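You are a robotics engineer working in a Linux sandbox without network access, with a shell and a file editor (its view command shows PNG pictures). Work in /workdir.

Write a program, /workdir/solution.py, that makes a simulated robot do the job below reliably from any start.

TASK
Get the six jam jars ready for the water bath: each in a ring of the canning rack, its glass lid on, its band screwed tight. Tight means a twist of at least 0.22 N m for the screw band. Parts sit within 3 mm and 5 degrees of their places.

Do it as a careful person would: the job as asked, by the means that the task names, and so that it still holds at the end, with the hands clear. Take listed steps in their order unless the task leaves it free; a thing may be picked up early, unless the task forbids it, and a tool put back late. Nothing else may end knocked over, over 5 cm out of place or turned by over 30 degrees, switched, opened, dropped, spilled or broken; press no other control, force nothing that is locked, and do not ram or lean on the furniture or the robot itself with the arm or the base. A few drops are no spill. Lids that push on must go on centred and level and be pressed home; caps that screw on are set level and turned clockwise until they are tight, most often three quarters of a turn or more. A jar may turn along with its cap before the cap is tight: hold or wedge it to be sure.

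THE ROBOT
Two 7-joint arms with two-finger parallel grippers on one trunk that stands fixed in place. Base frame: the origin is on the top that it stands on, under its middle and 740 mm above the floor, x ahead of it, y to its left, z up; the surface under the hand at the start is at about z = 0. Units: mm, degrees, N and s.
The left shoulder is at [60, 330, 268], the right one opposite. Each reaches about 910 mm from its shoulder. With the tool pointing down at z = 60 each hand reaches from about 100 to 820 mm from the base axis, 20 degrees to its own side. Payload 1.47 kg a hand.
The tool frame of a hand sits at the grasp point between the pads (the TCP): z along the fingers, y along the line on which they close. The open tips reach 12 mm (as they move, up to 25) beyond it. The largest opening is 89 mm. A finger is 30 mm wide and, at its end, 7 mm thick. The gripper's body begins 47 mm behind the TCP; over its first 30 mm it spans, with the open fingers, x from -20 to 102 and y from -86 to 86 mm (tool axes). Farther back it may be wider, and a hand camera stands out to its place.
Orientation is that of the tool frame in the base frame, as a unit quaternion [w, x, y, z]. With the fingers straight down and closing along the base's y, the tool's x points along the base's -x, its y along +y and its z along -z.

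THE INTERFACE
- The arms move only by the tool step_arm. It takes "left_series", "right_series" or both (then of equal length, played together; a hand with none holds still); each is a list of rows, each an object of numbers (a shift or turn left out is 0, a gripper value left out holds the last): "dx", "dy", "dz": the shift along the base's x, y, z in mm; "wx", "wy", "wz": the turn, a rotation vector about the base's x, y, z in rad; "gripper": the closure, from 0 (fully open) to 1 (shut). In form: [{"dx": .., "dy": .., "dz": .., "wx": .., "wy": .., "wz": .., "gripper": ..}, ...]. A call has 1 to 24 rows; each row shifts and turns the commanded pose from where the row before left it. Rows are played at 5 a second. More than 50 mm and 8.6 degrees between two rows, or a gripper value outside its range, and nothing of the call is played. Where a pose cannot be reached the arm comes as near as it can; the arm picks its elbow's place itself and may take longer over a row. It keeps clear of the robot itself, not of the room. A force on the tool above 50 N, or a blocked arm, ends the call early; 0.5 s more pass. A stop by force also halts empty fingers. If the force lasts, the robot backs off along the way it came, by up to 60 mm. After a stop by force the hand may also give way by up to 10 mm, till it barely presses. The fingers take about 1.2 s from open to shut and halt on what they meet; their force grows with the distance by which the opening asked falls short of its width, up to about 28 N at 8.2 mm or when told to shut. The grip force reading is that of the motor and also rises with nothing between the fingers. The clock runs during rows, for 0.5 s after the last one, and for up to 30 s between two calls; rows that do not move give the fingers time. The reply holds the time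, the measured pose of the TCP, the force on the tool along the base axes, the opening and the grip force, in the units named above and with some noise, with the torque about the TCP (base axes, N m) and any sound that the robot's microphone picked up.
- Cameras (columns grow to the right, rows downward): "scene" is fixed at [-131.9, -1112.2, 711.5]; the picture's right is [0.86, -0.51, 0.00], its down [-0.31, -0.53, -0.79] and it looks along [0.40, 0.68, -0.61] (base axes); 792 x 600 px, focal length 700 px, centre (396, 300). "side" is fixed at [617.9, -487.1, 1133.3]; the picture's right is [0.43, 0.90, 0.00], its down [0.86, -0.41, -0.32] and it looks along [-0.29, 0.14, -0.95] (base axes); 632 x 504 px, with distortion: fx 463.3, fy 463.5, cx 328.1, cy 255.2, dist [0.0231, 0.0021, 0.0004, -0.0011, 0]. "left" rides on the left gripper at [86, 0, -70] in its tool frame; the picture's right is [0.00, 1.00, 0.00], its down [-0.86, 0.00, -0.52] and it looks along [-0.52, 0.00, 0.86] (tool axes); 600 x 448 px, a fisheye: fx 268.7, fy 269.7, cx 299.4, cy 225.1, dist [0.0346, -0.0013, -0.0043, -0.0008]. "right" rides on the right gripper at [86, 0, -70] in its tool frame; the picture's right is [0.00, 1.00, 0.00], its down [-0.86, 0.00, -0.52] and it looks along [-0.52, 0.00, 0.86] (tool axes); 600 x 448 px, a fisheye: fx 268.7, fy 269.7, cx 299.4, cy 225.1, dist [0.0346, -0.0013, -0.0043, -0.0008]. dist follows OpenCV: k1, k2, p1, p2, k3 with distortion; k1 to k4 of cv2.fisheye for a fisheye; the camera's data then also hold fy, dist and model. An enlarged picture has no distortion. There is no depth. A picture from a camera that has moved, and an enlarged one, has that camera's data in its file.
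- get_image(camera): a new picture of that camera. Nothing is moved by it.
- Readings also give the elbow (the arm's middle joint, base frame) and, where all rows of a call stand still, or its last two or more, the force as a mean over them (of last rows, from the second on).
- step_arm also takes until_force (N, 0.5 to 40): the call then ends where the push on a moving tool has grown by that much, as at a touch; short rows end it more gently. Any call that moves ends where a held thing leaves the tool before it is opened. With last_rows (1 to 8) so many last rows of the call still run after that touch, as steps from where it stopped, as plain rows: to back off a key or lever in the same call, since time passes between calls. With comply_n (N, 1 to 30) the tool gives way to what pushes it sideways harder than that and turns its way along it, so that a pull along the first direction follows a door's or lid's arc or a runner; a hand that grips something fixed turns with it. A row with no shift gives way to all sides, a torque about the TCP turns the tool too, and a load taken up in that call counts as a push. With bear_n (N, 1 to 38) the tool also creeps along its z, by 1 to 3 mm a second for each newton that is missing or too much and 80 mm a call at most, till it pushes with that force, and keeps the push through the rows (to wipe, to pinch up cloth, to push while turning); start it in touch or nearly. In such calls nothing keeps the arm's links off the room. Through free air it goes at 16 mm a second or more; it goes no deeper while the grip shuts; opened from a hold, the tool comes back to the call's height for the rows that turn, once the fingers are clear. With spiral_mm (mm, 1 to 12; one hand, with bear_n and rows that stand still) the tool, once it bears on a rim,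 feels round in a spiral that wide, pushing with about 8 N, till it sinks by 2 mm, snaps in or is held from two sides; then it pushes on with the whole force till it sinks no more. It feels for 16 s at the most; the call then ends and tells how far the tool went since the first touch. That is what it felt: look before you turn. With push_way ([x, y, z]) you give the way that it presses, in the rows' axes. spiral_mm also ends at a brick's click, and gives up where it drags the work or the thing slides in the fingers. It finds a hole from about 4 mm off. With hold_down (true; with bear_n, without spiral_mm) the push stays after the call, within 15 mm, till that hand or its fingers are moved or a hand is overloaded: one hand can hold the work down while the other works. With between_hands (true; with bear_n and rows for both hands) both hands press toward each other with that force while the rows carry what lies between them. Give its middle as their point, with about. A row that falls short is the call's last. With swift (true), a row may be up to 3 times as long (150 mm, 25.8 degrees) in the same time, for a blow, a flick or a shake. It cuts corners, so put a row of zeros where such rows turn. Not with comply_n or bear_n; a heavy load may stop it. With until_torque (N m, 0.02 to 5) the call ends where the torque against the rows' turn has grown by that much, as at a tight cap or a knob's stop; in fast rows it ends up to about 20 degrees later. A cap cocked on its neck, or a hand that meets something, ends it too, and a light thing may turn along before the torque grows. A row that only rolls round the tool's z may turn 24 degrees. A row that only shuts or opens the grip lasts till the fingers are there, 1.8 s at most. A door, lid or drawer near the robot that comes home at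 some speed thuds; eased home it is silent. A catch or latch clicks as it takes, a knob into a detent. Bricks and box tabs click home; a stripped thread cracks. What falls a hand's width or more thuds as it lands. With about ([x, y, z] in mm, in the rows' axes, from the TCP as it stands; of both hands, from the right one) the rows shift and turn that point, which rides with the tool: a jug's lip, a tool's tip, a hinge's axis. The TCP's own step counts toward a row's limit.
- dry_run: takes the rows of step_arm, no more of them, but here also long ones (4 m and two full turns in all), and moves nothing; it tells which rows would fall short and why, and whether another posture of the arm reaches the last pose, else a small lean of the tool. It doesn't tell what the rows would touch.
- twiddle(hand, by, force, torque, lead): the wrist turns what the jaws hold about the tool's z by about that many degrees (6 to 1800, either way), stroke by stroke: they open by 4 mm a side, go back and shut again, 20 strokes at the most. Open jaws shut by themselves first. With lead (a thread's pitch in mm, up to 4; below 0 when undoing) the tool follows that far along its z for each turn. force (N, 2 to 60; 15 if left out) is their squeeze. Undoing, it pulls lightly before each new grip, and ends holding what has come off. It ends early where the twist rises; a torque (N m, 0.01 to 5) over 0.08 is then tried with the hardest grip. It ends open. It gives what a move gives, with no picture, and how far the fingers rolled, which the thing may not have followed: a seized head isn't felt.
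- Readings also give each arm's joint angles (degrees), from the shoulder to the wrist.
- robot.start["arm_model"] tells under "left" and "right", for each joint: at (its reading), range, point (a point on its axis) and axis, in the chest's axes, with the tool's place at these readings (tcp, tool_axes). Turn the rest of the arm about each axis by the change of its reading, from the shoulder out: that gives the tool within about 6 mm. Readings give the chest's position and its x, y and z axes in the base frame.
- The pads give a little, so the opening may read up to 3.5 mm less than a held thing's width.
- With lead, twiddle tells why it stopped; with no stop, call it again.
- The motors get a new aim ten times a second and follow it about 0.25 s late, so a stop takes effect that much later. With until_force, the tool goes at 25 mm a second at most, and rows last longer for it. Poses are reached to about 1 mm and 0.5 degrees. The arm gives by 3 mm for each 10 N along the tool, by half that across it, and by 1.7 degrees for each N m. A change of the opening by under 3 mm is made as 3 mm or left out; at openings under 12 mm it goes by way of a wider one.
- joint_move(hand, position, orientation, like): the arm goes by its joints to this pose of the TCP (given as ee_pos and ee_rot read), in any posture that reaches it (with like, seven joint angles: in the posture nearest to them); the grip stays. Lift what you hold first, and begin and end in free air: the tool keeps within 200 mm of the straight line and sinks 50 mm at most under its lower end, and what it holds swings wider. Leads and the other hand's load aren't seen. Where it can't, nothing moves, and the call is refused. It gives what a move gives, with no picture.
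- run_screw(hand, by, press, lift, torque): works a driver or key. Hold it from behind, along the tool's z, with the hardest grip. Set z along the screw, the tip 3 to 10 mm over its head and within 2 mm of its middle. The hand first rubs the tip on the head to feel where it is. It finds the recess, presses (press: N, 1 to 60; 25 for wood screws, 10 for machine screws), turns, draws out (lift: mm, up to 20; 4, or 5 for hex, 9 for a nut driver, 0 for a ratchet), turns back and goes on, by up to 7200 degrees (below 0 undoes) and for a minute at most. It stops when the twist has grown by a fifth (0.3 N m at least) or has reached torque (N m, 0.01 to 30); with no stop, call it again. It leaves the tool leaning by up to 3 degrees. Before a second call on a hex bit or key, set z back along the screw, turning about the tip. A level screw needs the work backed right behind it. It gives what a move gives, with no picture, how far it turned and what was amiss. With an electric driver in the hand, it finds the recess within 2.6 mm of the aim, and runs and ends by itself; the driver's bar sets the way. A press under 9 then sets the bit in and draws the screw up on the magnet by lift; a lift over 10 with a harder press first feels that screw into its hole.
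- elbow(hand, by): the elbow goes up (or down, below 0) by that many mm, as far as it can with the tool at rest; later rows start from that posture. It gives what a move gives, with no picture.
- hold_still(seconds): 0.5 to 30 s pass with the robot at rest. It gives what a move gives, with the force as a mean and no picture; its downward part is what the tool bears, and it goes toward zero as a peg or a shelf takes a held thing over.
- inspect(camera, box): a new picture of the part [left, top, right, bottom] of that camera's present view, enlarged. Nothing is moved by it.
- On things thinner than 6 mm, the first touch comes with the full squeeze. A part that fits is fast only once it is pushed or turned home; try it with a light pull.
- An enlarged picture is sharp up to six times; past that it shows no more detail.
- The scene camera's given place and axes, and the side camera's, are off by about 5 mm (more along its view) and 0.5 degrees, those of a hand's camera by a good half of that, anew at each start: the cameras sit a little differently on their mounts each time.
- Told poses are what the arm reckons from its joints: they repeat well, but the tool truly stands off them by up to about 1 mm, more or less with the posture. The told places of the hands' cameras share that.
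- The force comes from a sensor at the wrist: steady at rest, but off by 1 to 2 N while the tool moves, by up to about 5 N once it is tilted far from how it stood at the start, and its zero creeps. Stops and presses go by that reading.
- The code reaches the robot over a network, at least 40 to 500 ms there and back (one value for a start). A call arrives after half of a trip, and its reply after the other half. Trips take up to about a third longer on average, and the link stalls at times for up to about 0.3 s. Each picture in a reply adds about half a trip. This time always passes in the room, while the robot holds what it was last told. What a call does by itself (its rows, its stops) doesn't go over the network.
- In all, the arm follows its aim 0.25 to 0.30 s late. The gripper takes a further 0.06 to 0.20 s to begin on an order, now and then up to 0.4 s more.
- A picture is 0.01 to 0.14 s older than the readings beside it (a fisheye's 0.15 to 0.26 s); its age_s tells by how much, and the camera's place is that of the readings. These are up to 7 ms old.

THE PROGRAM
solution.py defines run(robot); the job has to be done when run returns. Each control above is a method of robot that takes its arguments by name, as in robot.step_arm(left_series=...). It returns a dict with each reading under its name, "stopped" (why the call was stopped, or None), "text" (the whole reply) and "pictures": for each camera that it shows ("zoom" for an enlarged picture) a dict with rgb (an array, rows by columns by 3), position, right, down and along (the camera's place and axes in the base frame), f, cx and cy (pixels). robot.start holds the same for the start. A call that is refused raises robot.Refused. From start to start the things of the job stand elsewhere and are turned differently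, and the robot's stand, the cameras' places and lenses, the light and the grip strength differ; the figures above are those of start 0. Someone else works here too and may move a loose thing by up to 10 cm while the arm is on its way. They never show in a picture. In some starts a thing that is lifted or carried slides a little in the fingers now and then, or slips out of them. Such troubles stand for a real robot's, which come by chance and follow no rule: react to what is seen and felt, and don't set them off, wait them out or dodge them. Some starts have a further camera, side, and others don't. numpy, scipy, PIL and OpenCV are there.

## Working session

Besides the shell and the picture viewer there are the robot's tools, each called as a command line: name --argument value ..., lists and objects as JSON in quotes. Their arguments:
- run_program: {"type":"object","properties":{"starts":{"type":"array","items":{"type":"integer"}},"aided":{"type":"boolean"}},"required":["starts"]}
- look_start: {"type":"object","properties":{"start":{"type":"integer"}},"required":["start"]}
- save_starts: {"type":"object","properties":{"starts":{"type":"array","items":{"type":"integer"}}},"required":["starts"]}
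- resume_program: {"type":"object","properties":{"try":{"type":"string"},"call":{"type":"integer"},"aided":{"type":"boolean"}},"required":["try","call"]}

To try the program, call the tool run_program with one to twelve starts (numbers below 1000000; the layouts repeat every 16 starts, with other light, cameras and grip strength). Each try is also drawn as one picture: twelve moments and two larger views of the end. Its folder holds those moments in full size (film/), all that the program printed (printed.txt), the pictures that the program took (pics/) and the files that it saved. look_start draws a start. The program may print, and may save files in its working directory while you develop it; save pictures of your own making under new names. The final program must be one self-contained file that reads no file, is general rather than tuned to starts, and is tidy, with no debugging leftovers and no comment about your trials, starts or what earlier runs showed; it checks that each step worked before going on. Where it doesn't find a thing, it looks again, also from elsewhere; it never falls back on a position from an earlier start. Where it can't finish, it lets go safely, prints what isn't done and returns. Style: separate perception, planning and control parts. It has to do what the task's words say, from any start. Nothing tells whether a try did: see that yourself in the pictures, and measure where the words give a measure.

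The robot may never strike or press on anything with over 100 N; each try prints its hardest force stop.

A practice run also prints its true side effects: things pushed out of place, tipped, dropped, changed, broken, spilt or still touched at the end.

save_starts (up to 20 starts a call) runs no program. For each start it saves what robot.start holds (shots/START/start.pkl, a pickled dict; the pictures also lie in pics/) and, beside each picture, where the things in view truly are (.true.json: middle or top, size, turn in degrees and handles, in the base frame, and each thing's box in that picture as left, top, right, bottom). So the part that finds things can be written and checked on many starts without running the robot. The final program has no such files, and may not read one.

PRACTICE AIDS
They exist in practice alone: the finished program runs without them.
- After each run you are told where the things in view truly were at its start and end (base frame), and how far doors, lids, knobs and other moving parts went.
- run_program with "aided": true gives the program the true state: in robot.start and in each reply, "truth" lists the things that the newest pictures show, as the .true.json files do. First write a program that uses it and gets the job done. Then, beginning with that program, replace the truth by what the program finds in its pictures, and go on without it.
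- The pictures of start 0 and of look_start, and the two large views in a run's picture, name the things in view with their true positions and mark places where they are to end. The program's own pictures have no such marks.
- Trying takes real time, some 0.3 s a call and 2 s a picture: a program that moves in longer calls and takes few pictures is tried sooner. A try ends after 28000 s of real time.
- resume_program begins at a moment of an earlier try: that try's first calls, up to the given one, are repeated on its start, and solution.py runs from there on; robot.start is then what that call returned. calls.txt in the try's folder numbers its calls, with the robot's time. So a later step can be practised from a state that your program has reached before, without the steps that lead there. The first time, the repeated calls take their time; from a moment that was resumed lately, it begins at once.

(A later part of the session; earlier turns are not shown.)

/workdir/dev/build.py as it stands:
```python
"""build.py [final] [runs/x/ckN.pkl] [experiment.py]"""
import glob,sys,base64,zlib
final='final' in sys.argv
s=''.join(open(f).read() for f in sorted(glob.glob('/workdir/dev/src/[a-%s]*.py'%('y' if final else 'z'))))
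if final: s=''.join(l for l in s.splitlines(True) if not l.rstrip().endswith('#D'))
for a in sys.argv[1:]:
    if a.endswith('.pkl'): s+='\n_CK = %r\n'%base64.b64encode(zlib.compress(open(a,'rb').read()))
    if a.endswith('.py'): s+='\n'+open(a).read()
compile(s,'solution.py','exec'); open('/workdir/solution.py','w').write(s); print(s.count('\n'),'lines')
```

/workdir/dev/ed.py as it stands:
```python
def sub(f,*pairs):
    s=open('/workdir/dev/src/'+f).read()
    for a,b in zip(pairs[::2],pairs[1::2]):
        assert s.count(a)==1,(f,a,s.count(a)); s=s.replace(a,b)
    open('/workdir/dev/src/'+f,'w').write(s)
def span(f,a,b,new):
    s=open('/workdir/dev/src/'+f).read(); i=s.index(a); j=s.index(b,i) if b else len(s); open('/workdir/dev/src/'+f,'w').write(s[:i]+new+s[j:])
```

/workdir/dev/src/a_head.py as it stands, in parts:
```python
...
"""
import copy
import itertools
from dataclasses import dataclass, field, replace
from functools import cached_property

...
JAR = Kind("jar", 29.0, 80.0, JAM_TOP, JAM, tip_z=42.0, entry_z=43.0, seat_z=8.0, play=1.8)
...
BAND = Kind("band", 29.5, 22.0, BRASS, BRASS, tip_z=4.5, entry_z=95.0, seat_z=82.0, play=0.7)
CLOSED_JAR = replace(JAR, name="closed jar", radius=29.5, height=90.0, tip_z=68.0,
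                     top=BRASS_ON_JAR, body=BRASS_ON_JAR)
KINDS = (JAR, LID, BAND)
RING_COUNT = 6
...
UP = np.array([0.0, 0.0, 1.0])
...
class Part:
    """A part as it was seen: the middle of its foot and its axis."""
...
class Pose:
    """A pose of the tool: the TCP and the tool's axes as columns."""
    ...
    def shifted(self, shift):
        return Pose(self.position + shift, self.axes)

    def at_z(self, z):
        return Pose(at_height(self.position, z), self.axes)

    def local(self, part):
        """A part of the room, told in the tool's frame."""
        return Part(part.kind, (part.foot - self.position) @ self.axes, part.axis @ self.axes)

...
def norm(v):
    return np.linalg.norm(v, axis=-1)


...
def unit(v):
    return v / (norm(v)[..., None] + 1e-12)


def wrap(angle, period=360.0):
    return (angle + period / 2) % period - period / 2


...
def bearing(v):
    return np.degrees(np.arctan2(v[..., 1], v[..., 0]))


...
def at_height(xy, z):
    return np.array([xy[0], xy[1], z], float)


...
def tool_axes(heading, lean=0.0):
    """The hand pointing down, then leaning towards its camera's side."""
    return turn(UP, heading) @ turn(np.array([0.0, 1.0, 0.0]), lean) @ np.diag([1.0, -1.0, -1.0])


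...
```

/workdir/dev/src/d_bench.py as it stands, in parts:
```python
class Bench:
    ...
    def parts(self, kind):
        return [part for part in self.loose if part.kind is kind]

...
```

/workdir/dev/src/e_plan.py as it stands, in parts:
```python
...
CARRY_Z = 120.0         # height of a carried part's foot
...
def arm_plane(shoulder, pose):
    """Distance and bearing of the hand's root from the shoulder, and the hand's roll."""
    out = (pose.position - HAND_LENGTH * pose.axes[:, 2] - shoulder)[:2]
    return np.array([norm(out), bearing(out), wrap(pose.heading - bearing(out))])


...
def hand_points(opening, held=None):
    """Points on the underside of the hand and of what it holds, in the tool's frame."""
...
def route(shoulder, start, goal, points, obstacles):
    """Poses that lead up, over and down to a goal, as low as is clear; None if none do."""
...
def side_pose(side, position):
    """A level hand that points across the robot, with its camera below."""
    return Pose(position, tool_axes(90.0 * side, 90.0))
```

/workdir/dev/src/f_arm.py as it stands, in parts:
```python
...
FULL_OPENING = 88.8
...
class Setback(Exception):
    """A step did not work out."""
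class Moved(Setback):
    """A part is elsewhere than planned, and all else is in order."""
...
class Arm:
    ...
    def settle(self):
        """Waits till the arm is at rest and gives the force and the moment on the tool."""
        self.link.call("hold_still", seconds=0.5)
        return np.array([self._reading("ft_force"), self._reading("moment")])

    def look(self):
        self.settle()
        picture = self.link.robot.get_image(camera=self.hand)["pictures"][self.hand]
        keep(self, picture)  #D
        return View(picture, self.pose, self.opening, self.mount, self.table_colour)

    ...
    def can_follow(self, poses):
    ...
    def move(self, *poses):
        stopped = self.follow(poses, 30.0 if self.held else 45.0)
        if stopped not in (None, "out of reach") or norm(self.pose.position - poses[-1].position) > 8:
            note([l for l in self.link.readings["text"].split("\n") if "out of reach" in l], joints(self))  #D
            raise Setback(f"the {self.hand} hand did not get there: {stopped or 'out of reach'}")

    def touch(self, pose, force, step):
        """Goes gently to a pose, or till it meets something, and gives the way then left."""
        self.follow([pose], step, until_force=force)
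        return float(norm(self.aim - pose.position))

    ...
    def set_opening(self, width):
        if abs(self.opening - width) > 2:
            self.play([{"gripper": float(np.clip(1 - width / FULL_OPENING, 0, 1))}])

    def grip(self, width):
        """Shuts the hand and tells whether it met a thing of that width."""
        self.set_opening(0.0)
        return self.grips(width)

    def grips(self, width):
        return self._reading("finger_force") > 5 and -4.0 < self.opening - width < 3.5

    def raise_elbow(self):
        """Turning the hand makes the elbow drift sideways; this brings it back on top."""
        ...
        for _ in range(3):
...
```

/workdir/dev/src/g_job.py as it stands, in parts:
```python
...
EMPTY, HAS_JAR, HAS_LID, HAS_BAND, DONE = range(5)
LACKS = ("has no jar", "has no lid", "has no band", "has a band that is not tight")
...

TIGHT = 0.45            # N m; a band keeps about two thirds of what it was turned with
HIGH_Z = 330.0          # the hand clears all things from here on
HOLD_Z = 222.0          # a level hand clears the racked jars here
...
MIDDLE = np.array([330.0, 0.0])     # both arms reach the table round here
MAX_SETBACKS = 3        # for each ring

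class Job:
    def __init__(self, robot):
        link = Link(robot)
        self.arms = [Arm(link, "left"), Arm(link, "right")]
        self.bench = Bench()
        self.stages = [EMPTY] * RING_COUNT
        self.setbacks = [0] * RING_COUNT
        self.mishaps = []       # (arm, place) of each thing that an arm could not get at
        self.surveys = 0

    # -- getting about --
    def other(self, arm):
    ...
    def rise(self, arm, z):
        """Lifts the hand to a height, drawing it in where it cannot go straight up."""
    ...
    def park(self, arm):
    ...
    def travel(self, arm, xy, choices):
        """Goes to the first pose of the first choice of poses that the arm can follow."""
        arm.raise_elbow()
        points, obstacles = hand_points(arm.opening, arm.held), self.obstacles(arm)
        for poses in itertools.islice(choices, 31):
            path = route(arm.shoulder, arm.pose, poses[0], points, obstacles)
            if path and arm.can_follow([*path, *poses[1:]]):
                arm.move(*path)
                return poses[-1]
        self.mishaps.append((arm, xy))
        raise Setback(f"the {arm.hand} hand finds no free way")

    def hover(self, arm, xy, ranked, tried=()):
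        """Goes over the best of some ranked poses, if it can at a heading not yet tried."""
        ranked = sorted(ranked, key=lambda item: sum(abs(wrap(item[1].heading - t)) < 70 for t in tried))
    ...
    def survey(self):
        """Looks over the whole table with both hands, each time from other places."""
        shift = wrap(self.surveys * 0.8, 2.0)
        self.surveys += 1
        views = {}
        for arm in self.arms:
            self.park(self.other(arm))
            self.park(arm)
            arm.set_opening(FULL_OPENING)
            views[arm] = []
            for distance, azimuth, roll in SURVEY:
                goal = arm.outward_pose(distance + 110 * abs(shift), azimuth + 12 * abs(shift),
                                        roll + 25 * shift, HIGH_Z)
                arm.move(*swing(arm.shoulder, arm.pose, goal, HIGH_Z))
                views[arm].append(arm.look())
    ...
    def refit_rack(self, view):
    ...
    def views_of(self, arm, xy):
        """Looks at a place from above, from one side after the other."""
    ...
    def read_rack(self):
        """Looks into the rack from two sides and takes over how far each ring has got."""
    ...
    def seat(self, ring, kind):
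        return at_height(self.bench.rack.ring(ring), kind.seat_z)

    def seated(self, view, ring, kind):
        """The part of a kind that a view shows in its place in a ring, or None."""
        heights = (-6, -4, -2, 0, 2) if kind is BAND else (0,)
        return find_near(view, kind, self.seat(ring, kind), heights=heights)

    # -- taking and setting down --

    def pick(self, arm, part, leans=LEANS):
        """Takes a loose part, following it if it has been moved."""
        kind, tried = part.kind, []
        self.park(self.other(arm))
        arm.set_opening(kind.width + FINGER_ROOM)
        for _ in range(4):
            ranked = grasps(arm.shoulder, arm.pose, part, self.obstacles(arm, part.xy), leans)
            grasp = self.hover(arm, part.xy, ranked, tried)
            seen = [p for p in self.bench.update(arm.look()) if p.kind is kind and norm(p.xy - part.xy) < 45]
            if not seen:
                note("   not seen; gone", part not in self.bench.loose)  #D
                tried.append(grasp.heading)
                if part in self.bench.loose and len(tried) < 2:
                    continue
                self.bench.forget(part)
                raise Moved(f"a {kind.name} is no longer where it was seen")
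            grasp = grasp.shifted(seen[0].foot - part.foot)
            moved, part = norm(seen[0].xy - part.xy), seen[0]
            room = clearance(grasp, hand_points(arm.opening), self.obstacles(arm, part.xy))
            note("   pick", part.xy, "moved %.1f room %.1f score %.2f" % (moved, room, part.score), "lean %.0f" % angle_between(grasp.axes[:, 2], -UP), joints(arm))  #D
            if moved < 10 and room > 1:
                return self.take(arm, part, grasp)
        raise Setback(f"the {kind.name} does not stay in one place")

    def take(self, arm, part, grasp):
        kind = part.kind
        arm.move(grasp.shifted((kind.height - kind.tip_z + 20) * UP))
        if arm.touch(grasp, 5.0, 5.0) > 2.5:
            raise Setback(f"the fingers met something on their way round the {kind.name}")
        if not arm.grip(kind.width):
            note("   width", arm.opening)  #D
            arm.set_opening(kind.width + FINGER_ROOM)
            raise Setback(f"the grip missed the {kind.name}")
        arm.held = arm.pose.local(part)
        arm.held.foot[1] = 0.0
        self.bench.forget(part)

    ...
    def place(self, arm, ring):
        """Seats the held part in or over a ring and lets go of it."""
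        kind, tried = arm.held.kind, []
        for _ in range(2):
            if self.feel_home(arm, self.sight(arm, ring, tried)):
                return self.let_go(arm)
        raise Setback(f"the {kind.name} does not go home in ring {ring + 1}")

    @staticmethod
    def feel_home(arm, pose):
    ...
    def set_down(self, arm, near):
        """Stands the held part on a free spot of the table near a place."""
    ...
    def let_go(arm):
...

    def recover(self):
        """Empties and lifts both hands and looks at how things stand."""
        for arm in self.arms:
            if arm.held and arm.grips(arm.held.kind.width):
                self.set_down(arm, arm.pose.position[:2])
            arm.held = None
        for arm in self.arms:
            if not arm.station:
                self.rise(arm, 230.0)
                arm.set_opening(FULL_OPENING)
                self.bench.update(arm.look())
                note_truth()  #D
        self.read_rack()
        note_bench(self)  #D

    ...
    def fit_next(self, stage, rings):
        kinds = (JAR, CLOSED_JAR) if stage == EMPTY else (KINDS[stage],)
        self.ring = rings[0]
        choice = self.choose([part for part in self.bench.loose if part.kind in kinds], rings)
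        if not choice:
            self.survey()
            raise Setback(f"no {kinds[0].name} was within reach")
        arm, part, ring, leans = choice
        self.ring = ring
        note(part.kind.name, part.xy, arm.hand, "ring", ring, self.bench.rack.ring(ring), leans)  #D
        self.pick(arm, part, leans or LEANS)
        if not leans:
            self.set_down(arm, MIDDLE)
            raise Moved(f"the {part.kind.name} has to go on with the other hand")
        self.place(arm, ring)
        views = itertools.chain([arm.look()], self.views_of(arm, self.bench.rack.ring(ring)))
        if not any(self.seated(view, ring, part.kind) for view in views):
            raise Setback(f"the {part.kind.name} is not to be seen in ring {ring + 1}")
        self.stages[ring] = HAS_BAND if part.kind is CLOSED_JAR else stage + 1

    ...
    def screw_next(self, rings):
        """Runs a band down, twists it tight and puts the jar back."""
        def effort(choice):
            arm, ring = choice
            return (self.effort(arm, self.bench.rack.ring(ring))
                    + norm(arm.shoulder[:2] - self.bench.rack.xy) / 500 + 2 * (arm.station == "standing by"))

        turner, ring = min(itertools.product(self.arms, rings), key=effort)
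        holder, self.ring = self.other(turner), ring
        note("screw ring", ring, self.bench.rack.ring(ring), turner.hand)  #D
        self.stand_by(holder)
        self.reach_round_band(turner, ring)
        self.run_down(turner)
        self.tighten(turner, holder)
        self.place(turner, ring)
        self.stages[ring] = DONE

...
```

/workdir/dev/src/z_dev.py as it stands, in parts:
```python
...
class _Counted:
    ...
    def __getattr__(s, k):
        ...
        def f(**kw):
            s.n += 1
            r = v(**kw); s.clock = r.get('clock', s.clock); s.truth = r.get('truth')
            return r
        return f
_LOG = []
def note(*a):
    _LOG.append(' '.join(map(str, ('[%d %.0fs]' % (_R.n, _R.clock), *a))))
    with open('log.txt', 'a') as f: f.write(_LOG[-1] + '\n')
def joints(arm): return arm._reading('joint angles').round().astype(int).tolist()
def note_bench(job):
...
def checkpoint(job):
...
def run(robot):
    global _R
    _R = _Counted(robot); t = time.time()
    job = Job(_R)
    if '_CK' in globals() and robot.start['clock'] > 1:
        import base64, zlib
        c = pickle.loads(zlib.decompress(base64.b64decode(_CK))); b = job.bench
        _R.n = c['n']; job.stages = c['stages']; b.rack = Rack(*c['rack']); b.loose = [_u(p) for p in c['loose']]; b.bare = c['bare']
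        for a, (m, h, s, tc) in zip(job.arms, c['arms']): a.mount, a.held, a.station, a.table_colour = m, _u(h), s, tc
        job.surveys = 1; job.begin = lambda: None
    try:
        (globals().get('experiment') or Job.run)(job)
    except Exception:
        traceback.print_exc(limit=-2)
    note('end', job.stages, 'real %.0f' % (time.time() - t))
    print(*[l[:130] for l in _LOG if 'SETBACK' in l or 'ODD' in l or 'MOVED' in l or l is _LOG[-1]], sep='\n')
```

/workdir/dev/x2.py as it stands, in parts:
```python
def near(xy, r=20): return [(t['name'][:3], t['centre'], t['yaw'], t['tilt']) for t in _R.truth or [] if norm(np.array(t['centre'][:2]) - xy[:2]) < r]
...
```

```bash
cd /workdir && grep -v "rack \|base \|held \|pick " runs/022_start10/log.txt | cut -c1-200 | sed 's/\.0,/,/g; s/\.0\]/]/g; s/^\[[0-9]* [0-9]*s\] *//; s/twist //; s/heading //'
```

```text
[ 378.6  150.3  107.2] [('red', [379, 151, 48], -66, 0), ('gla', [379, 150, 89], -178, 0), ('scr', [378, 150, 218], -142, 0)]
touched gap 12.8 [ 380.7  150.5]
touched gap -0.4 [ 380.1  150.6]
[ 459.5  149.9  107. ] [('gla', [459, 150, 89], 142, 0), ('red', [458, 149, 48], 118, 0), ('scr', [458, 149, 218], -90, 0)]
touched gap 12.8 [ 460.4  151.8]
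touched gap 13.1 [ 460.1  151.9]
touched gap 12.7 [ 460.4  151.9]
touched gap 12.9 [ 460.8  151.2]
touched gap 12.9 [ 460.4  150.5]
touched gap 12.7 [ 460.7  150.1]
touched gap 5.8 [ 460.4  149.9]
touched gap -0.1 [ 459.3  149.6]
[ 375.3   13.   106.9] [('red', [375, 13, 48], 164, 0), ('gla', [376, 12, 89], -145, 0)]
touched gap 13.2 [ 372.5   13.6]
touched gap 13.2 [ 373.2   12.8]
touched gap 13.3 [ 373.5   12.5]
touched gap 12.9 [ 374.4   11.9]
touched gap 0.3 [ 374.1   12.3]
[ 335.8   80.8  107.3] [('gla', [336, 82, 89], -174, 0), ('red', [337, 82, 48], 177, 0)]
touched gap 13.1 [ 337.9   80.6]
touched gap 13.1 [ 337.3   81.3]
touched gap 6.3 [ 337.4   81.6]
touched gap 0.0 [ 337.    81.8]
band [ 1.4 -0.1  0. ] score 0.98 [-37, -40, 56, 135, 34, 73, 120]
stroke 103.6 100.4 0.03 [-75, 172, -82]
stroke 97.1 94.5 0.09 [-123, 125, -23]
stroke 90.9 91.1 0.06 [-61, -174, 38]
lifted shift 0 weight [ 0.1 -0.1 -3.4]
holder 57.6 [11, 16, 28, 134, 121, 65, 23] turner F, M [ 0.3  0.4 -3.8] [ 0.  0.  0.]
start 0.01 90.6 [-61, -174, 38]
+ 0.48 89.5 [-62, -174, 37]
open 0.00 89.1 [-62, -175, 37]
shut -0.03 89.1 [-62, -175, 37]
- -0.52 90.2 [-61, -174, 38]
- -0.76 91.5 [-60, -173, 39]
- -0.78 92.1 [-59, -172, 40]
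- -0.73 93.3 [-58, -171, 41]
- -0.78 94.4 [-57, -170, 42]
- -0.80 95.1 [-56, -169, 43]
- -0.70 96.3 [-56, -168, 44]
- -0.73 97.5 [-56, -168, 45]
+ -0.41 97.0 [-56, -169, 44]
+ -0.22 96.6 [-56, -169, 44]
+ 0.16 95.9 [-57, -170, 43]
+ 0.50 95.6 [-57, -170, 43]
+ 0.55 94.9 [-58, -170, 42]
open 0.00 92.2 [-60, -173, 40]
shut -0.05 92.2 [-60, -173, 40]
- -0.40 92.9 [-60, -172, 40]
- -0.77 93.8 [-59, -172, 41]
- -0.73 95.1 [-58, -171, 43]
- -0.74 96.2 [-58, -170, 44]
- -0.73 97.2 [-57, -170, 45]
- -0.74 98.4 [-56, -169, 46]
- -0.73 99.1 [-56, -169, 47]
- -0.72 100.6 [-56, -169, 48]
+ 0.08 99.1 [-58, -170, 47]
+ 0.59 98.3 [-59, -171, 46]
[('red', [377, 151, 172], -126, 1), ('gla', [376, 152, 213], 121, 1), ('scr', [377, 151, 211], -22, 1)]
touched gap 32.2 [ 380.8  152.9]
touched gap 30.5 [ 379.3  152.4]
touched gap 0.2 [ 377.5  152.2]
jar 0 [ 377.4  150.6   87.3] True [('red', [377, 152, 48], -126, 1), ('gla', [376, 153, 89], 121, 1), ('scr', [377, 152, 87], -22, 1)]
touched gap 32.7 [ 375.3  154.5]
touched gap 32.1 [ 376.2  154. ]
touched gap 30.7 [ 376.7  151.5]
touched gap 0.4 [ 379.   152.7]
jar 90 [ 377.4  150.6   87.3] True [('red', [379, 152, 48], -127, 1), ('gla', [378, 153, 89], 121, 1), ('scr', [379, 153, 87], -22, 1)]
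touched gap 33.4 [ 373.9  148.4]
touched gap 32.3 [ 375.3  148.1]
touched gap 31.8 [ 375.5  149.8]
touched gap 30.2 [ 377.4  150.2]
touched gap 0.3 [ 378.3  151.2]
jar 180 [ 377.4  150.6   87.3] True [('red', [378, 151, 48], -126, 0), ('gla', [377, 151, 89], 121, 0), ('scr', [378, 151, 87], -22, 0)]
touched gap 33.6 [ 379.6  146. ]
touched gap 32.2 [ 378.6  147.5]
touched gap 31.6 [ 377.2  148.7]
touched gap 30.7 [ 376.6  149.7]
touched gap 0.3 [ 379.2  149.5]
jar 270 [ 377.4  150.6   87.3] True [('red', [379, 150, 48], -126, 0), ('gla', [378, 150, 89], 121, 0), ('scr', [379, 150, 87], -22, 0)]
end [3, 3, 3, 3, 2, 2] real 787
```

```bash
cd /workdir && ls -d runs/00[3-9]* runs/010* | tr '\n' ' '; for r in runs/00[5-9]*; do echo "== $r $(wc -l < $r/printed.txt)"; done; grep -l -i "undo" runs/00*/printed.txt runs/00*/solution.py runs/010*/printed.txt
```

```text
runs/003_start5 runs/004_start5 runs/005_start5 runs/006_start5 runs/007_start5 runs/008_start5 runs/009_start5 runs/010_start5 == runs/005_start5 55
== runs/006_start5 21
== runs/007_start5 38
== runs/008_start5 22
== runs/009_start5 19
runs/006_start5/solution.py
```

```bash
cd /workdir && cut -c1-420 runs/006_start5/printed.txt | tail -14; sed -n '/^def run/,$p' runs/006_start5/solution.py | tail -22 | cut -c1-220; for r in 7 8 9; do echo == $r; cut -c1-260 runs/00${r}_start5/printed.txt | tail -12; done
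```

```text
 t=112.0 right p=[310.1, -37.8, 106.6] yaw=-60.2 tilt=[-0.06 -0.1 ] F=[0.9, -0.8, 3.8] M=[-0.09, 0.1, 0.03] w=59.3 g=27.7 q=[35, -5, 15, 144, 2, 40, -72] stop= 
    [('canning r', [374.0, 10.0, 35.0], -84.0, 0, [0.0, 69.0]), ('glass lid', [309.0, -36.0, 89.0], -56.0, 0, [82.0, 95.0]), ('red jam j', [310.0, -37.0, 48.0], -171.0, 0, [8.0, 88.0]), ('screw ban', [309.0, -37.0, 92.0], 30.0, 0, [82.0, 103.0])]
 t=113.6 right p=[310.1, -37.7, 106.3] yaw=-90.2 tilt=[-0.16  0.  ] F=[0.2, -0.8, 3.7] M=[-0.05, 0.05, 0.02] w=59.3 g=27.7 q=[33, -5, 16, 144, 2, 40, -42] stop= 
 t=114.9 right p=[310.0, -37.8, 106.0] yaw=-120.0 tilt=[-0.06  0.1 ] F=[0.7, 0.3, 3.7] M=[-0.02, 0.06, 0.02] w=59.3 g=27.8 q=[32, -5, 18, 145, 3, 40, -13] stop= 
    [('canning r', [374.0, 10.0, 35.0], -84.0, 0, [0.0, 69.0]), ('glass lid', [310.0, -36.0, 89.0], -64.0, 0, [82.0, 95.0]), ('red jam j', [311.0, -37.0, 48.0], -178.0, 0, [8.0, 88.0]), ('screw ban', [311.0, -37.0, 92.0], -29.0, 0, [81.0, 103.0])]
 t=116.4 right p=[309.7, -37.4, 105.6] yaw=-150.1 tilt=[-0.06  0.22] F=[-1.2, 0.8, 4.1] M=[-0.02, 0.07, 0.03] w=59.3 g=27.1 q=[30, -5, 20, 145, 3, 40, 17] stop= 
 t=117.7 right p=[309.5, -37.3, 105.4] yaw=-179.9 tilt=[0.11 0.23] F=[-1.1, 0.9, 4.4] M=[-0.08, 0.07, 0.02] w=59.3 g=27.1 q=[28, -5, 21, 145, 3, 40, 47] stop= 
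    [('canning r', [374.0, 10.0, 35.0], -84.0, 0, [0.0, 69.0]), ('glass lid', [310.0, -36.0, 89.0], -65.0, 0, [82.0, 95.0]), ('red jam j', [311.0, -37.0, 48.0], -179.0, 0, [8.0, 88.0]), ('screw ban', [311.0, -37.0, 91.0], -89.0, 0, [80.0, 102.0])]
 t=119.3 right p=[309.8, -37.2, 105.1] yaw=150.0 tilt=[0.14 0.08] F=[-1.0, 0.8, 4.1] M=[-0.04, 0.07, 0.03] w=59.3 g=27.1 q=[26, -5, 23, 145, 3, 40, 77] stop= 
 t=120.6 right p=[310.4, -37.0, 104.7] yaw=119.7 tilt=[0.06 0.1 ] F=[0.2, -0.1, 5.5] M=[-0.09, -0.04, 0.02] w=59.3 g=27.4 q=[25, -5, 25, 145, 3, 40, 107] stop= 
    [('canning r', [374.0, 10.0, 35.0], -84.0, 0, [0.0, 69.0]), ('glass lid', [311.0, -37.0, 89.0], -67.0, 0, [82.0, 95.0]), ('red jam j', [311.0, -38.0, 48.0], 178.0, 0, [8.0, 88.0]), ('screw ban', [311.0, -38.0, 91.0], -149.0, 0, [80.0, 101.0])]
 t=122.1 right p=[310.3, -37.3, 104.4] yaw=90.0 tilt=[0.32 0.16] F=[0.8, 0.7, 3.6] M=[-0.06, 0.09, 0.02] w=59.3 g=27.3 q=[23, -5, 27, 145, 3, 40, 137] stop= 
 t=123.4 right p=[310.6, -37.7, 103.7] yaw=59.9 tilt=[0.3  0.17] F=[0.2, -0.1, 5.9] M=[-0.06, 0.1, 0.02] w=59.3 g=27.3 q=[21, -5, 28, 145, 4, 40, 167] stop= 
    [('canning r', [374.0, 10.0, 35.0], -84.0, 0, [0.0, 69.0]), ('glass lid', [310.0, -38.0, 89.0], -70.0, 0, [82.0, 95.0]), ('red jam j', [310.0, -39.0, 48.0], 175.0, 0, [8.0, 88.0]), ('screw ban', [310.0, -39.0, 90.0], 151.0, 0, [79.0, 101.0])]
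def run(robot):
    x=X(robot); L='left';H='right'
    ring=np.array([309.2,-38.3])
    def tr():
        x.pic(H); print('   ',[(t['name'][:9],t['centre'],t['yaw'],t['tilt'],t['foot_top_z']) for t in x.truth if np.hypot(*(np.array(t['centre'][:2])-ring))<30 or 'rack' in t['name']])
    x.move(H,[*ring,125]); x.move(H,[*ring,95],v=2,until_force=4); x.still(H); tr()
    # undo first, to gain wrist travel
    x.step(H,[dict(wz=np.radians(10))]*18,bear_n=3); tr()
    for i in range(10):
        x.step(H,[dict(wz=-np.radians(10))]*3,bear_n=5,until_torque=0.4)
        if i%2: tr()
== 7
[309.8, -37.8, 98.8] [0.0, 0.9, 4.1] [0.0, 0.07, 0.01] None
[310.5, -37.4, 98.8] [-0.1, 0.4, 5.9] [-0.09, -0.11, 0.04] None
    [('can', [374.0, 10.0, 35.0], -84.0, 0), ('gla', [311.0, -38.0, 89.0], 158.0, 0), ('red', [310.0, -37.0, 48.0], 43.0, 0), ('scr', [311.0, -37.0, 87.0], 91.0, 0)]
[310.0, -37.8, 98.7] [0.7, 0.2, 6.0] [-0.09, 0.01, 0.06] None
[310.2, -37.5, 98.7] [0.6, -0.7, 6.5] [-0.11, -0.01, 0.03] None
    [('can', [374.0, 10.0, 35.0], -84.0, 0), ('gla', [310.0, -38.0, 89.0], 98.0, 0), ('red', [310.0, -37.0, 48.0], -17.0, 0), ('scr', [310.0, -37.0, 87.0], 31.0, 0)]
[309.9, -37.9, 98.6] [0.8, -0.8, 4.8] [-0.09, 0.05, 0.04] None
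[310.1, -38.1, 98.5] [-0.1, -0.7, 5.1] [-0.04, 0.09, 0.04] None
    [('can', [374.0, 10.0, 35.0], -84.0, 0), ('gla', [309.0, -38.0, 89.0], 38.0, 0), ('red', [310.0, -38.0, 48.0], -77.0, 0), ('scr', [310.0, -38.0, 87.0], -30.0, 0)]
[309.7, -37.6, 98.5] [-0.2, -0.1, 5.3] [-0.02, 0.1, 0.05] None
[309.8, -37.7, 98.5] [-0.6, 0.6, 5.2] [0.04, 0.13, 0.02] None
    [('can', [374.0, 10.0, 35.0], -84.0, 0), ('gla', [309.0, -37.0, 89.0], -22.0, 0), ('red', [310.0, -38.0, 48.0], -137.0, 0), ('scr', [310.0, -38.0, 87.0], -90.0, 0)]
== 8
20 [311.0, -35.0, 85.4] [-3.6, -2.2, 18.3] [-0.02, 0.01, 0.11] None
    [('can', [374.0, 10.0, 35.0], -84.0, 0), ('red', [310.0, -36.0, 48.0], 94.0, 0), ('scr', [310.0, -36.0, 87.0], 139.0, 0)]
30 [312.9, -34.7, 73.0] [-1.5, -3.1, 22.6] [-0.27, 0.09, 0.17] None
30 [314.1, -35.5, 63.0] [0.3, -5.0, 26.4] [-0.48, 0.21, 0.3] None
30 [314.7, -35.1, 63.2] [1.4, -7.1, 30.6] [-0.5, 0.47, 0.5] None
30 [314.7, -35.0, 63.2] [2.4, -6.2, 27.8] [-0.45, 0.45, 0.41] None
    [('can', [380.0, 7.0, 35.0], -90.0, 0), ('red', [312.0, -33.0, 48.0], 23.0, 0), ('scr', [312.0, -33.0, 87.0], 67.0, 0)]
38 [314.9, -33.2, 63.2] [-0.9, -1.4, 1.2] [-0.09, 0.12, -0.02] stopped in row 5 (right hand): the force on the tool passed its limit at 50 N (the readings are from after the stop); the commanded pose is now the measured one
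38 [319.9, -27.6, 62.9] [-2.4, -6.8, 38.9] [-0.47, 0.59, 0.77] None
38 [320.7, -27.5, 63.1] [-1.3, -6.7, 38.6] [-0.51, 0.59, 0.75] None
38 [320.4, -27.4, 63.2] [-3.3, -6.5, 38.7] [-0.47, 0.48, 0.88] None
    [('can', [396.0, -2.0, 35.0], -104.0, 0), ('red', [321.0, -23.0, 48.0], -38.0, 0), ('scr', [321.0, -23.0, 87.0], 6.0, 0)]
== 9
 [ 1.    0.   -0.  ]]
grip t=179.6 left p=[379.4, 229.8, 280.3] yaw=-90.0 tilt=[ -0.18 -49.65] F=[0.3, 0.2, -0.7] M=[-0.11, 0.02, -0.04] w=88.7 g=0.0 q=[0, -22, -17, 144, 51, 83, 56] stop= 
jm t=182.8 left p=[285.8, 48.8, 160.2] yaw=-180.0 tilt=[ 14.76 -55.36] F=[0.5, 0.1, -0.5] M=[-0.1, -0.03, -0.08] w=88.7 g=0.1 q=[98, -31, -90, 173, 112, 59, 175] stop= 
move t=184.5 left p=[307.7, -33.5, 159.7] yaw=142.4 tilt=[ 14.72 -55.37] F=[0.3, 0.0, -0.8] M=[-0.12, -0.03, -0.04] w=88.7 g=0.1 q=[128, -44, -103, 160, 130, 51, 160] stop= 
    [('red', [308.0, -38.0, 167.0], -137.0, 0), ('scr', [308.0, -38.0, 206.0], -90.0, 0)]
grip t=187.0 left p=[307.2, -33.0, 159.7] yaw=-180.0 tilt=[ 14.67 -55.39] F=[0.2, -0.1, -0.8] M=[-0.13, -0.05, -0.07] w=57.2 g=27.5 q=[128, -44, -102, 160, 130, 51, 160] stop= 
still t=188.2 right p=[308.7, -38.6, 220.3] yaw=110.1 tilt=[0.07 0.09] F=[0.5, 0.0, -2.6] M=[0.03, 0.0, 0.0] w=58.7 g=26.6 q=[23, -18, 24, 135, 8, 62, 112] stop= 
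 t=188.2 left p=[307.2, -33.0, 159.7] yaw=52.4 tilt=[ 14.61 -55.4 ] F=[0.0, 0.0, -0.7] M=[-0.13, -0.02, -0.06] w=57.2 g=28.0 q=[128, -44, -102, 160, 130, 51, 160] stop= 
0 107.1 [1.7, -0.2, -3.4] 0.18 -0.25 None None
1 104.3 [0.9, -0.6, -3.0] 0.38 -0.45 None None
2 101.4 [0.6, -0.4, -2.7] 0.58 -0.64 None None
    [('red', [309.0, -38.0, 167.0], -138.0, 0), ('scr', [309.0, -38.0, 205.0], -99.0, 0)]
```

```bash
cd /workdir && python3 - <<'EOF'
import sys; sys.path.insert(0,'/workdir/dev')
from ed import *
sub('a_head.py',"import copy\nimport itertools\n","import copy\nimport itertools\nfrom contextlib import suppress\n")
sub('g_job.py',
'''HIGH_Z = 330.0 ''','''BAND_GRIP_Z = 102.0     # the fingers then stay above the jar's shoulder and turn the band alone
HIGH_Z = 330.0 ''',
"MAX_SETBACKS = 3 ","MAX_SETBACKS = 4 ",
'''        self.surveys = 0
''','''        self.bumps = []         # grasps on the way to which a hand met something
        self.surveys = 0
        self.ring = 0           # the ring that is being worked at
''',
'''        arm.raise_elbow()
        points, obstacles = hand_points(arm.opening, arm.held), self.obstacles(arm)
        for poses in itertools.islice(choices, 31):
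            path = route(arm.shoulder, arm.pose, poses[0], points, obstacles)
            if path and arm.can_follow([*path, *poses[1:]]):
                arm.move(*path)
                return poses[-1]
''','''        points, obstacles = hand_points(arm.opening, arm.held), self.obstacles(arm)
        choices = list(itertools.islice(choices, 20))
        for untwist in (Arm.raise_elbow, self.park) if choices else ():
            untwist(arm)
            for poses in choices:
                path = route(arm.shoulder, arm.pose, poses[0], points, obstacles)
                if path and arm.can_follow([*path, *poses[1:]]):
                    arm.move(*path)
                    return poses[-1]
            note("   NO WAY", len(choices), joints(arm))  #D
''',
'''        kind, tried = part.kind, []
        self.park(self.other(arm))
''','''        kind = part.kind
        tried = [bump.heading for bump in self.bumps if norm(bump.position[:2] - part.xy) < 35]
        self.park(self.other(arm))
''',
'''        if arm.touch(grasp, 5.0, 5.0) > 2.5:
            raise Setback(f"the fingers''','''        if arm.touch(grasp, 5.0, 5.0) > 2.5:
            self.bumps.append(grasp)
            raise Setback(f"the fingers''',
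'''        self.place(arm, ring)
        views = itertools.chain([arm.look()], self.views_of(arm, self.bench.rack.ring(ring)))
        if not any(self.seated(view, ring, part.kind) for view in views):
            raise Setback(f"the {part.kind.name} is not to be seen in ring {ring + 1}")
''','''        self.place(arm, ring)
''',
'''                return self.let_go(arm)
        raise Setback(f"the {kind.name} does not go home in ring {ring + 1}")
''','''                self.let_go(arm)
                return self.find_seated(arm, ring, kind)
        raise Setback(f"the {kind.name} does not go home in ring {ring + 1}")
''',
'''"""Seats the held part in or over a ring and lets go of it."""''','''"""Seats the held part in or over a ring, lets go of it and sees that it sits."""''',
'''    # -- taking and setting down --
''','''    def find_seated(self, arm, ring, kind):
        """Looks for a part in its ring, from where the hand is and then from other sides."""
        for view in itertools.chain([arm.look()], self.views_of(arm, self.bench.rack.ring(ring))):
            self.refit_rack(view)
            if part := self.seated(view, ring, kind):
                note("   seated", kind.name, part.foot - self.seat(ring, kind), "score %.2f" % part.score, near(part.foot))  #D
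                return part
        raise Setback(f"no {kind.name} is to be seen in ring {ring + 1}")

    # -- taking and setting down --
''')
span('g_job.py',"        self.reach_round_band(turner, ring)\n",None,'''        pose = self.reach_round_band(turner, ring)
        self.run_down(turner, pose)
        tight = self.tighten(turner, holder, self.lift_by_band(turner, holder, pose))
        if tight:
            self.stages[ring] = DONE
        self.place(turner, ring)
        if not tight:
            raise Moved(f"the band in ring {ring + 1} needs more turns")

    def reach_round_band(self, arm, ring):
        """Puts the open fingers round a seated band, with the wrist wound back."""
        xy = self.bench.rack.ring(ring)
        axes = tool_axes(bearing(xy - arm.shoulder[:2]) + STROKE / 2)
        self.rise(arm, 200.0)
        arm.set_opening(BAND.width + 8)
        self.hover(arm, xy, [(0, Pose(at_height(xy, BAND_GRIP_Z), axes))])
        pose = Pose(at_height(self.find_seated(arm, ring, BAND).xy, BAND_GRIP_Z), axes)
        self.travel(arm, xy, [(pose.shifted(35 * UP), pose.shifted(-6 * UP))])
        if arm.touch(pose, 5.0, 5.0) > 2.5:
            raise Setback("the fingers met something on their way round the band")
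        return pose

    @staticmethod
    def run_down(arm, pose):
        """Turns a band down its thread till it sinks no more, as the jar then turns along."""
        for stroke in range(5):
            if stroke:
                arm.roll(-STROKE)
                note("   back z %.1f" % arm.pose.position[2])  #D
                arm.move(pose)
            gripped = arm.grip(BAND.width)
            before = arm.pose.position[2]
            stopped = gripped and arm.roll(STROKE, bear_n=8.0)
            sunk = before - arm.pose.position[2]
            arm.set_opening(BAND.width + 8)
            if stopped or not gripped:
                raise Setback("the band does not turn as it should")
            note("   stroke sunk %.1f from %.1f" % (sunk, before), arm.pose.position, near(pose.position))  #D
            if sunk < 1.5 and stroke:
                return

    def lift_by_band(self, turner, holder, pose):
        """Lifts a closed jar to where the other hand can hold it, and gives that hand's pose."""
        _, azimuth, roll = arm_plane(turner.shoulder, turner.pose)
        turner.roll(roll - (wrap(90 - azimuth - 50, 180) + 50))
        turner.move(Pose(pose.position - 2 * UP, turner.pose.axes))
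        back = np.array([0.0, holder.side, 0.0])
        jar = Part(CLOSED_JAR, at_height(turner.pose.position, JAR.seat_z))
        free = turner.pose.shifted((CARRY_Z - JAR.seat_z) * UP)
        for shift in range(0, 321, 40):
            foot = at_height(jar.xy + shift * unit(MIDDLE + 150 * back[:2] - jar.xy), HOLD_Z - 30)
            raised = turner.pose.shifted(foot - jar.foot)
            hold = side_pose(holder.side, foot + 30 * UP + 6 * back)
            if (holder.can_follow([hold.shifted(90 * back), hold.shifted(-10 * back)])
                    and turner.can_follow([free, raised])):
                break
        else:
            self.mishaps.append((turner, jar.xy))
            raise Setback("the two hands do not meet")
        empty = turner.settle()[0]
        if not turner.grip(BAND.width):
            raise Setback("the grip missed the band")
        turner.held = turner.pose.local(jar)
        turner.move(free, raised)
        weight = (empty - turner.settle()[0])[2]
        note("   lifted shift", shift, "weight %.1f" % weight, turner.held.foot)  #D
        if weight < 1.8:
            turner.held = Part(BAND, turner.held.foot + (BAND.seat_z - JAR.seat_z) * turner.held.axis,
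                               turner.held.axis)
            raise Setback("the band came off without its jar")
        return hold

    @staticmethod
    def tighten(turner, holder, hold):
        """Holds a lifted jar, twists its band and tells whether it became tight."""
        back, waiting = -hold.axes[:, 2], holder.pose
        twist, unloaded = 0.0, turner.settle()[1]
        try:
            holder.move(hold.shifted(90 * back), hold.shifted(50 * back))
            if holder.touch(hold, 5.0, 5.0) > 3 or not holder.grip(JAR.width):
                raise Setback("the holding hand missed the jar")
            for attempt in range(16):
                room = arm_plane(turner.shoulder, turner.pose)[2] + STROKE / 2
                if twist > TIGHT or room < 0:
                    break
                if twist < 0.08 and attempt % 4 == 3 and room > 20:
                    turner.roll(room - 12, step=3.0, until_torque=0.15)
                else:
                    turner.roll(min(1 + (TIGHT - twist) / TWIST_PER_DEGREE, 4.0))
                twist = (turner.settle()[1] - unloaded)[2]
                note("   twist %.2f heading %.1f" % (twist, turner.pose.heading), near(hold.position))  #D
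        finally:
            holder.set_opening(FULL_OPENING)
            holder.move(hold.shifted(90 * back), waiting)
            holder.station = "standing by"
        return twist > TIGHT

    def begin(self):
        for arm in self.arms:
            self.rise(arm, HIGH_Z + 20)
        for _ in range(2):
            if any(len(self.bench.parts(kind)) < RING_COUNT for kind in KINDS):
                self.survey()

    def next_rings(self):
        """The rings that are furthest behind and not yet given up."""
        rings = [ring for ring in range(RING_COUNT)
                 if self.stages[ring] < DONE and self.setbacks[ring] < MAX_SETBACKS]
        return [ring for ring in rings if all(self.stages[ring] <= self.stages[r] for r in rings)]

    def step(self):
        """Does the next step of the job; after the last one, looks the rack over."""
        rings = self.next_rings()
        if self.bench.rack is None:
            self.begin()
        elif rings and self.stages[rings[0]] == HAS_BAND:
            self.screw_next(rings)
        elif rings:
            self.fit_next(self.stages[rings[0]], rings)
        if not self.next_rings():
            self.read_rack()

    def finish(self):
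        """Sets down what is held, takes the hands away and tells what is not done."""
        for arm in self.arms:
            with suppress(Setback):
                self.empty_hand(arm)
            with suppress(Setback):
                if arm.held:
                    arm.touch(arm.pose.at_z(0), 3.0, 5.0)
                    self.let_go(arm)
            with suppress(Setback):
                self.park(arm)
        for ring, stage in enumerate(self.stages, 1):
            if stage < DONE:
                print(f"Not done: ring {ring} {LACKS[stage]}.")

    def run(self):
        upset = False
        while rings := self.next_rings():
            self.ring = rings[0]
            if self.bench.rack: checkpoint(self)  #D
            try:
                if upset:
                    self.recover()
                    upset = False
                self.step()
            except Moved as setback:
                note("MOVED", setback)  #D
                self.setbacks[self.ring] += 0.5
            except Setback as setback:
                note("SETBACK", setback)  #D
                self.setbacks[self.ring] += 1
                upset = self.bench.rack is not None
        self.finish()


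def run(robot):
    Job(robot).run()
''')
span('g_job.py',"    def recover(self):","        for arm in self.arms:\n            if not arm.station",'''    def empty_hand(self, arm):
        if arm.held and arm.grips(arm.held.kind.width):
            self.set_down(arm, arm.pose.position[:2])
        arm.held = None

    def recover(self):
        """Empties and lifts both hands and looks at how things stand."""
        for arm in self.arms:
            self.empty_hand(arm)
''')
sub('z_dev.py','def joints(arm)','''def near(xy, r=20): return ' '.join('%s%s y%d t%d' % (t['name'][0], [int(c) for c in t['centre']], t['yaw'], t['tilt']) for t in sorted(_R.truth or [], key=lambda t: t['name']) if norm(np.array(t['centre'][:2]) - xy[:2]) < r)
def joints(arm)''',"s.truth = r.get('truth')\n","s.truth = r.get('truth')\n            for l in r.get('text', '').split('\\n'):\n                if any(w in l for w in ('heard', 'sound', 'thud', 'crack', 'click')): note('SOUND', l[:100])\n",
"'MOVED' in l or","'MOVED' in l or 'SOUND' in l or 'NO WAY' in l or")
EOF
python3 dev/build.py runs/019_start10/ck353.pkl
```

```text
1587 lines
```

resume_program --try "runs/019_start10" --call 353 --aided true

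```text
start 10: the program ran to its end; ended at 987 s after 158 calls; force stops 0; side effects: none; picture: runs/023_start10/film.png
truly, at the start (base frame, mm): canning rack middle [416.0, 81.0, 35.0], turned 179.0 degrees; red jam jar middle [291.0, 398.0, 40.0], turned 51.0 degrees; glass lid middle [393.0, 401.0, 7.0], turned -170.0 degrees; red jam jar middle [139.0, 488.0, 40.0], turned 139.0 degrees; glass lid middle [122.0, 183.0, 7.0], turned -73.0 degrees; red jam jar middle [528.0, 475.0, 40.0], turned -119.0 degrees; glass lid middle [249.0, 284.0, 7.0], turned 152.0 degrees; red jam jar middle [550.0, 384.0, 40.0], turned -167.0 degrees; glass lid middle [213.0, -295.0, 7.0], turned 165.0 degrees; red jam jar middle [463.0, 296.0, 40.0], turned -92.0 degrees; glass lid middle [233.0, 54.0, 7.0], turned 163.0 degrees; red jam jar middle [265.0, 514.0, 40.0], turned -168.0 degrees; glass lid middle [424.0, -215.0, 7.0], turned -115.0 degrees; screw band middle [95.0, 54.0, 11.0], turned -179.0 degrees; screw band middle [101.0, -108.0, 11.0], turned -111.0 degrees; screw band middle [216.0, -114.0, 11.0], turned 96.0 degrees
truly, at the end (base frame, mm): canning rack middle [416.0, 81.0, 35.0], turned 179.0 degrees; red jam jar middle [379.0, 150.0, 48.0], turned -65.0 degrees; glass lid middle [336.0, 81.0, 89.0], turned -174.0 degrees; red jam jar middle [453.0, 10.0, 48.0], turned 107.0 degrees; glass lid middle [498.0, 77.0, 89.0], turned -76.0 degrees; red jam jar middle [375.0, 13.0, 48.0], turned 164.0 degrees; glass lid middle [457.0, 151.0, 89.0], turned 141.0 degrees; red jam jar middle [497.0, 77.0, 48.0], turned 34.0 degrees; glass lid middle [453.0, 10.0, 89.0], turned -166.0 degrees; red jam jar middle [457.0, 151.0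, 48.0], turned 119.0 degrees; glass lid middle [379.0, 150.0, 89.0], turned -178.0 degrees; red jam jar middle [337.0, 82.0, 48.0], turned 177.0 degrees; glass lid middle [374.0, 13.0, 89.0], turned -145.0 degrees; screw band middle [497.0, 77.0, 93.0], turned -136.0 degrees; screw band middle [457.0, 151.0, 93.0], turned -1.0 degrees; screw band middle [379.0, 150.0, 93.0], turned 57.0 degrees
Traceback (most recent call last):
  File "solution.py", line 1376, in screw_next
    pose = self.reach_round_band(turner, ring)
  File "solution.py", line 1388, in reach_round_band
    axes = tool_axes(bearing(xy - arm.shoulder[:2]) + STROKE / 2)
                                                      ^^^^^^
NameError: name 'STROKE' is not defined
[511 986s] end [3, 3, 3, 3, 3, 3] real 295
```

```bash
cd /workdir && awk '/screw ring/{c++} c==1||c==2' runs/023_start10/log.txt | grep -v "rack \|base \|held \|pick "  | cut -c1-200 | sed 's/^\[[0-9]* [0-9]*s\] *//; s/g\[[^t]*t[0-9]* //'; grep -c touched runs/023_start10/log.txt; tail -5 runs/023_start10/log.txt | cut -c1-150
```

```text
screw ring 1 [ 377.8  150.7] left
end [3, 3, 3, 3, 3, 3] real 295
12
[501 970s]    touched gap 0.1 [ 497.6   80.4]
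[505 974s]    rack [ 416.2   80.5] 58.65 0.36
[505 974s]    seated band [ 1.5 -1.2 -0.4] score 0.96 g[498, 77, 89] y-76 t0 r[497, 77, 48] y34 t0 s[497, 77, 93] y-136 t0
[505 974s] screw ring 1 [ 377.8  150.7] left
[511 986s] end [3, 3, 3, 3, 3, 3] real 295
```

```bash
cd /workdir && python3 - <<'EOF'
import sys; sys.path.insert(0,'/workdir/dev')
from ed import *
sub('g_job.py',"BAND_GRIP_Z = 102.0 ","TWIST_PER_DEGREE = 0.08\nSTROKE = 300.0          # degrees that the wrist can turn a band by\nBAND_GRIP_Z = 102.0 ","TIGHT = 0.45 ","TIGHT = 0.42 ")
s=open('/workdir/dev/build.py').read()
s=s.replace("compile(s,'solution.py','exec');","""import dis,builtins,types
m=types.ModuleType('sol'); sys.modules['sol']=m; code=compile(s,'solution.py','exec'); exec(code,m.__dict__); used=set(); attrs=set()
def walk(c):
    for i in dis.get_instructions(c):
        if i.opname in('LOAD_GLOBAL','LOAD_NAME'): used.add(i.argval)
        if i.opname=='LOAD_ATTR': attrs.add(i.argval)
        if i.opname=='LOAD_GLOBAL' and i.argval not in m.__dict__ and not hasattr(builtins,i.argval) and i.argval not in('_R','_CK'): print('UNDEFINED',i.argval,c.co_name)
    for k in c.co_consts:
        if isinstance(k,types.CodeType): walk(k)
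walk(code)
if final: print('unused',[k for k in m.__dict__ if k not in used and not k.startswith('__')],[k for c in m.__dict__.values() if isinstance(c,type) and c.__module__=='sol' for k in c.__dict__ if k not in attrs and not k.startswith('__')])
""").replace("\n open(","\nopen(")
open('/workdir/dev/build.py','w').write(s)
EOF
head -2 runs/023_start10/calls.txt; tail -1 runs/023_start10/calls.txt; python3 dev/build.py final; python3 dev/build.py runs/023_start10/ck505.pkl
```

```text
1 0.3 s dry_run
2 1.6 s step_arm
511 986.4 s step_arm
unused ['HAS_LID', 'run'] ['tilt']
1509 lines
1589 lines
```

resume_program --try "runs/023_start10" --call 505 --aided true

```text
start 10: the program ran to its end; ended at 1934 s after 469 calls; force stops 1, the hardest at 54 N; side effects: none; picture: runs/024_start10/film.png
truly, at the start (base frame, mm): canning rack middle [416.0, 81.0, 35.0], turned 179.0 degrees; red jam jar middle [291.0, 398.0, 40.0], turned 51.0 degrees; glass lid middle [393.0, 401.0, 7.0], turned -170.0 degrees; red jam jar middle [139.0, 488.0, 40.0], turned 139.0 degrees; glass lid middle [122.0, 183.0, 7.0], turned -73.0 degrees; red jam jar middle [528.0, 475.0, 40.0], turned -119.0 degrees; glass lid middle [249.0, 284.0, 7.0], turned 152.0 degrees; red jam jar middle [550.0, 384.0, 40.0], turned -167.0 degrees; glass lid middle [213.0, -295.0, 7.0], turned 165.0 degrees; red jam jar middle [463.0, 296.0, 40.0], turned -92.0 degrees; glass lid middle [233.0, 54.0, 7.0], turned 163.0 degrees; red jam jar middle [265.0, 514.0, 40.0], turned -168.0 degrees; glass lid middle [424.0, -215.0, 7.0], turned -115.0 degrees; screw band middle [95.0, 54.0, 11.0], turned -179.0 degrees; screw band middle [101.0, -108.0, 11.0], turned -111.0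 degrees; screw band middle [216.0, -114.0, 11.0], turned 96.0 degrees
truly, at the end (base frame, mm): canning rack middle [416.0, 81.0, 35.0], turned 179.0 degrees; red jam jar middle [377.0, 151.0, 48.0], turned -109.0 degrees; glass lid middle [336.0, 85.0, 89.0], turned -174.0 degrees; red jam jar middle [454.0, 9.0, 48.0], turned 70.0 degrees; glass lid middle [497.0, 78.0, 88.0], turned -67.0 degrees; red jam jar middle [376.0, 12.0, 48.0], turned 87.0 degrees; glass lid middle [458.0, 149.0, 88.0], turned 42.0 degrees; red jam jar middle [496.0, 79.0, 48.0], turned 44.0 degrees; glass lid middle [453.0, 9.0, 88.0], turned 156.0 degrees; red jam jar middle [458.0, 149.0, 48.0], turned 19.0 degrees; glass lid middle [377.0, 151.0, 88.0], turned 138.0 degrees; red jam jar middle [336.0, 84.0, 48.0], turned 177.0 degrees; glass lid middle [376.0, 12.0, 88.0], turned 138.0 degrees; screw band middle [496.0, 79.0, 87.0], turned 42.0 degrees; screw band middle [458.0, 149.0, 87.0], turned 55.0 degrees; screw band middle [377.0, 151.0, 87.0], turned -176.0 degrees
Not done: ring 3 has no band.
[584 1122s] SETBACK no band is to be seen in ring 3
[634 1221s] SETBACK no band was within reach
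[682 1328s] SETBACK no band was within reach
[730 1438s] SETBACK no band was within reach
[974 1934s] end [4, 4, 2, 4, 4, 4] real 1261
```

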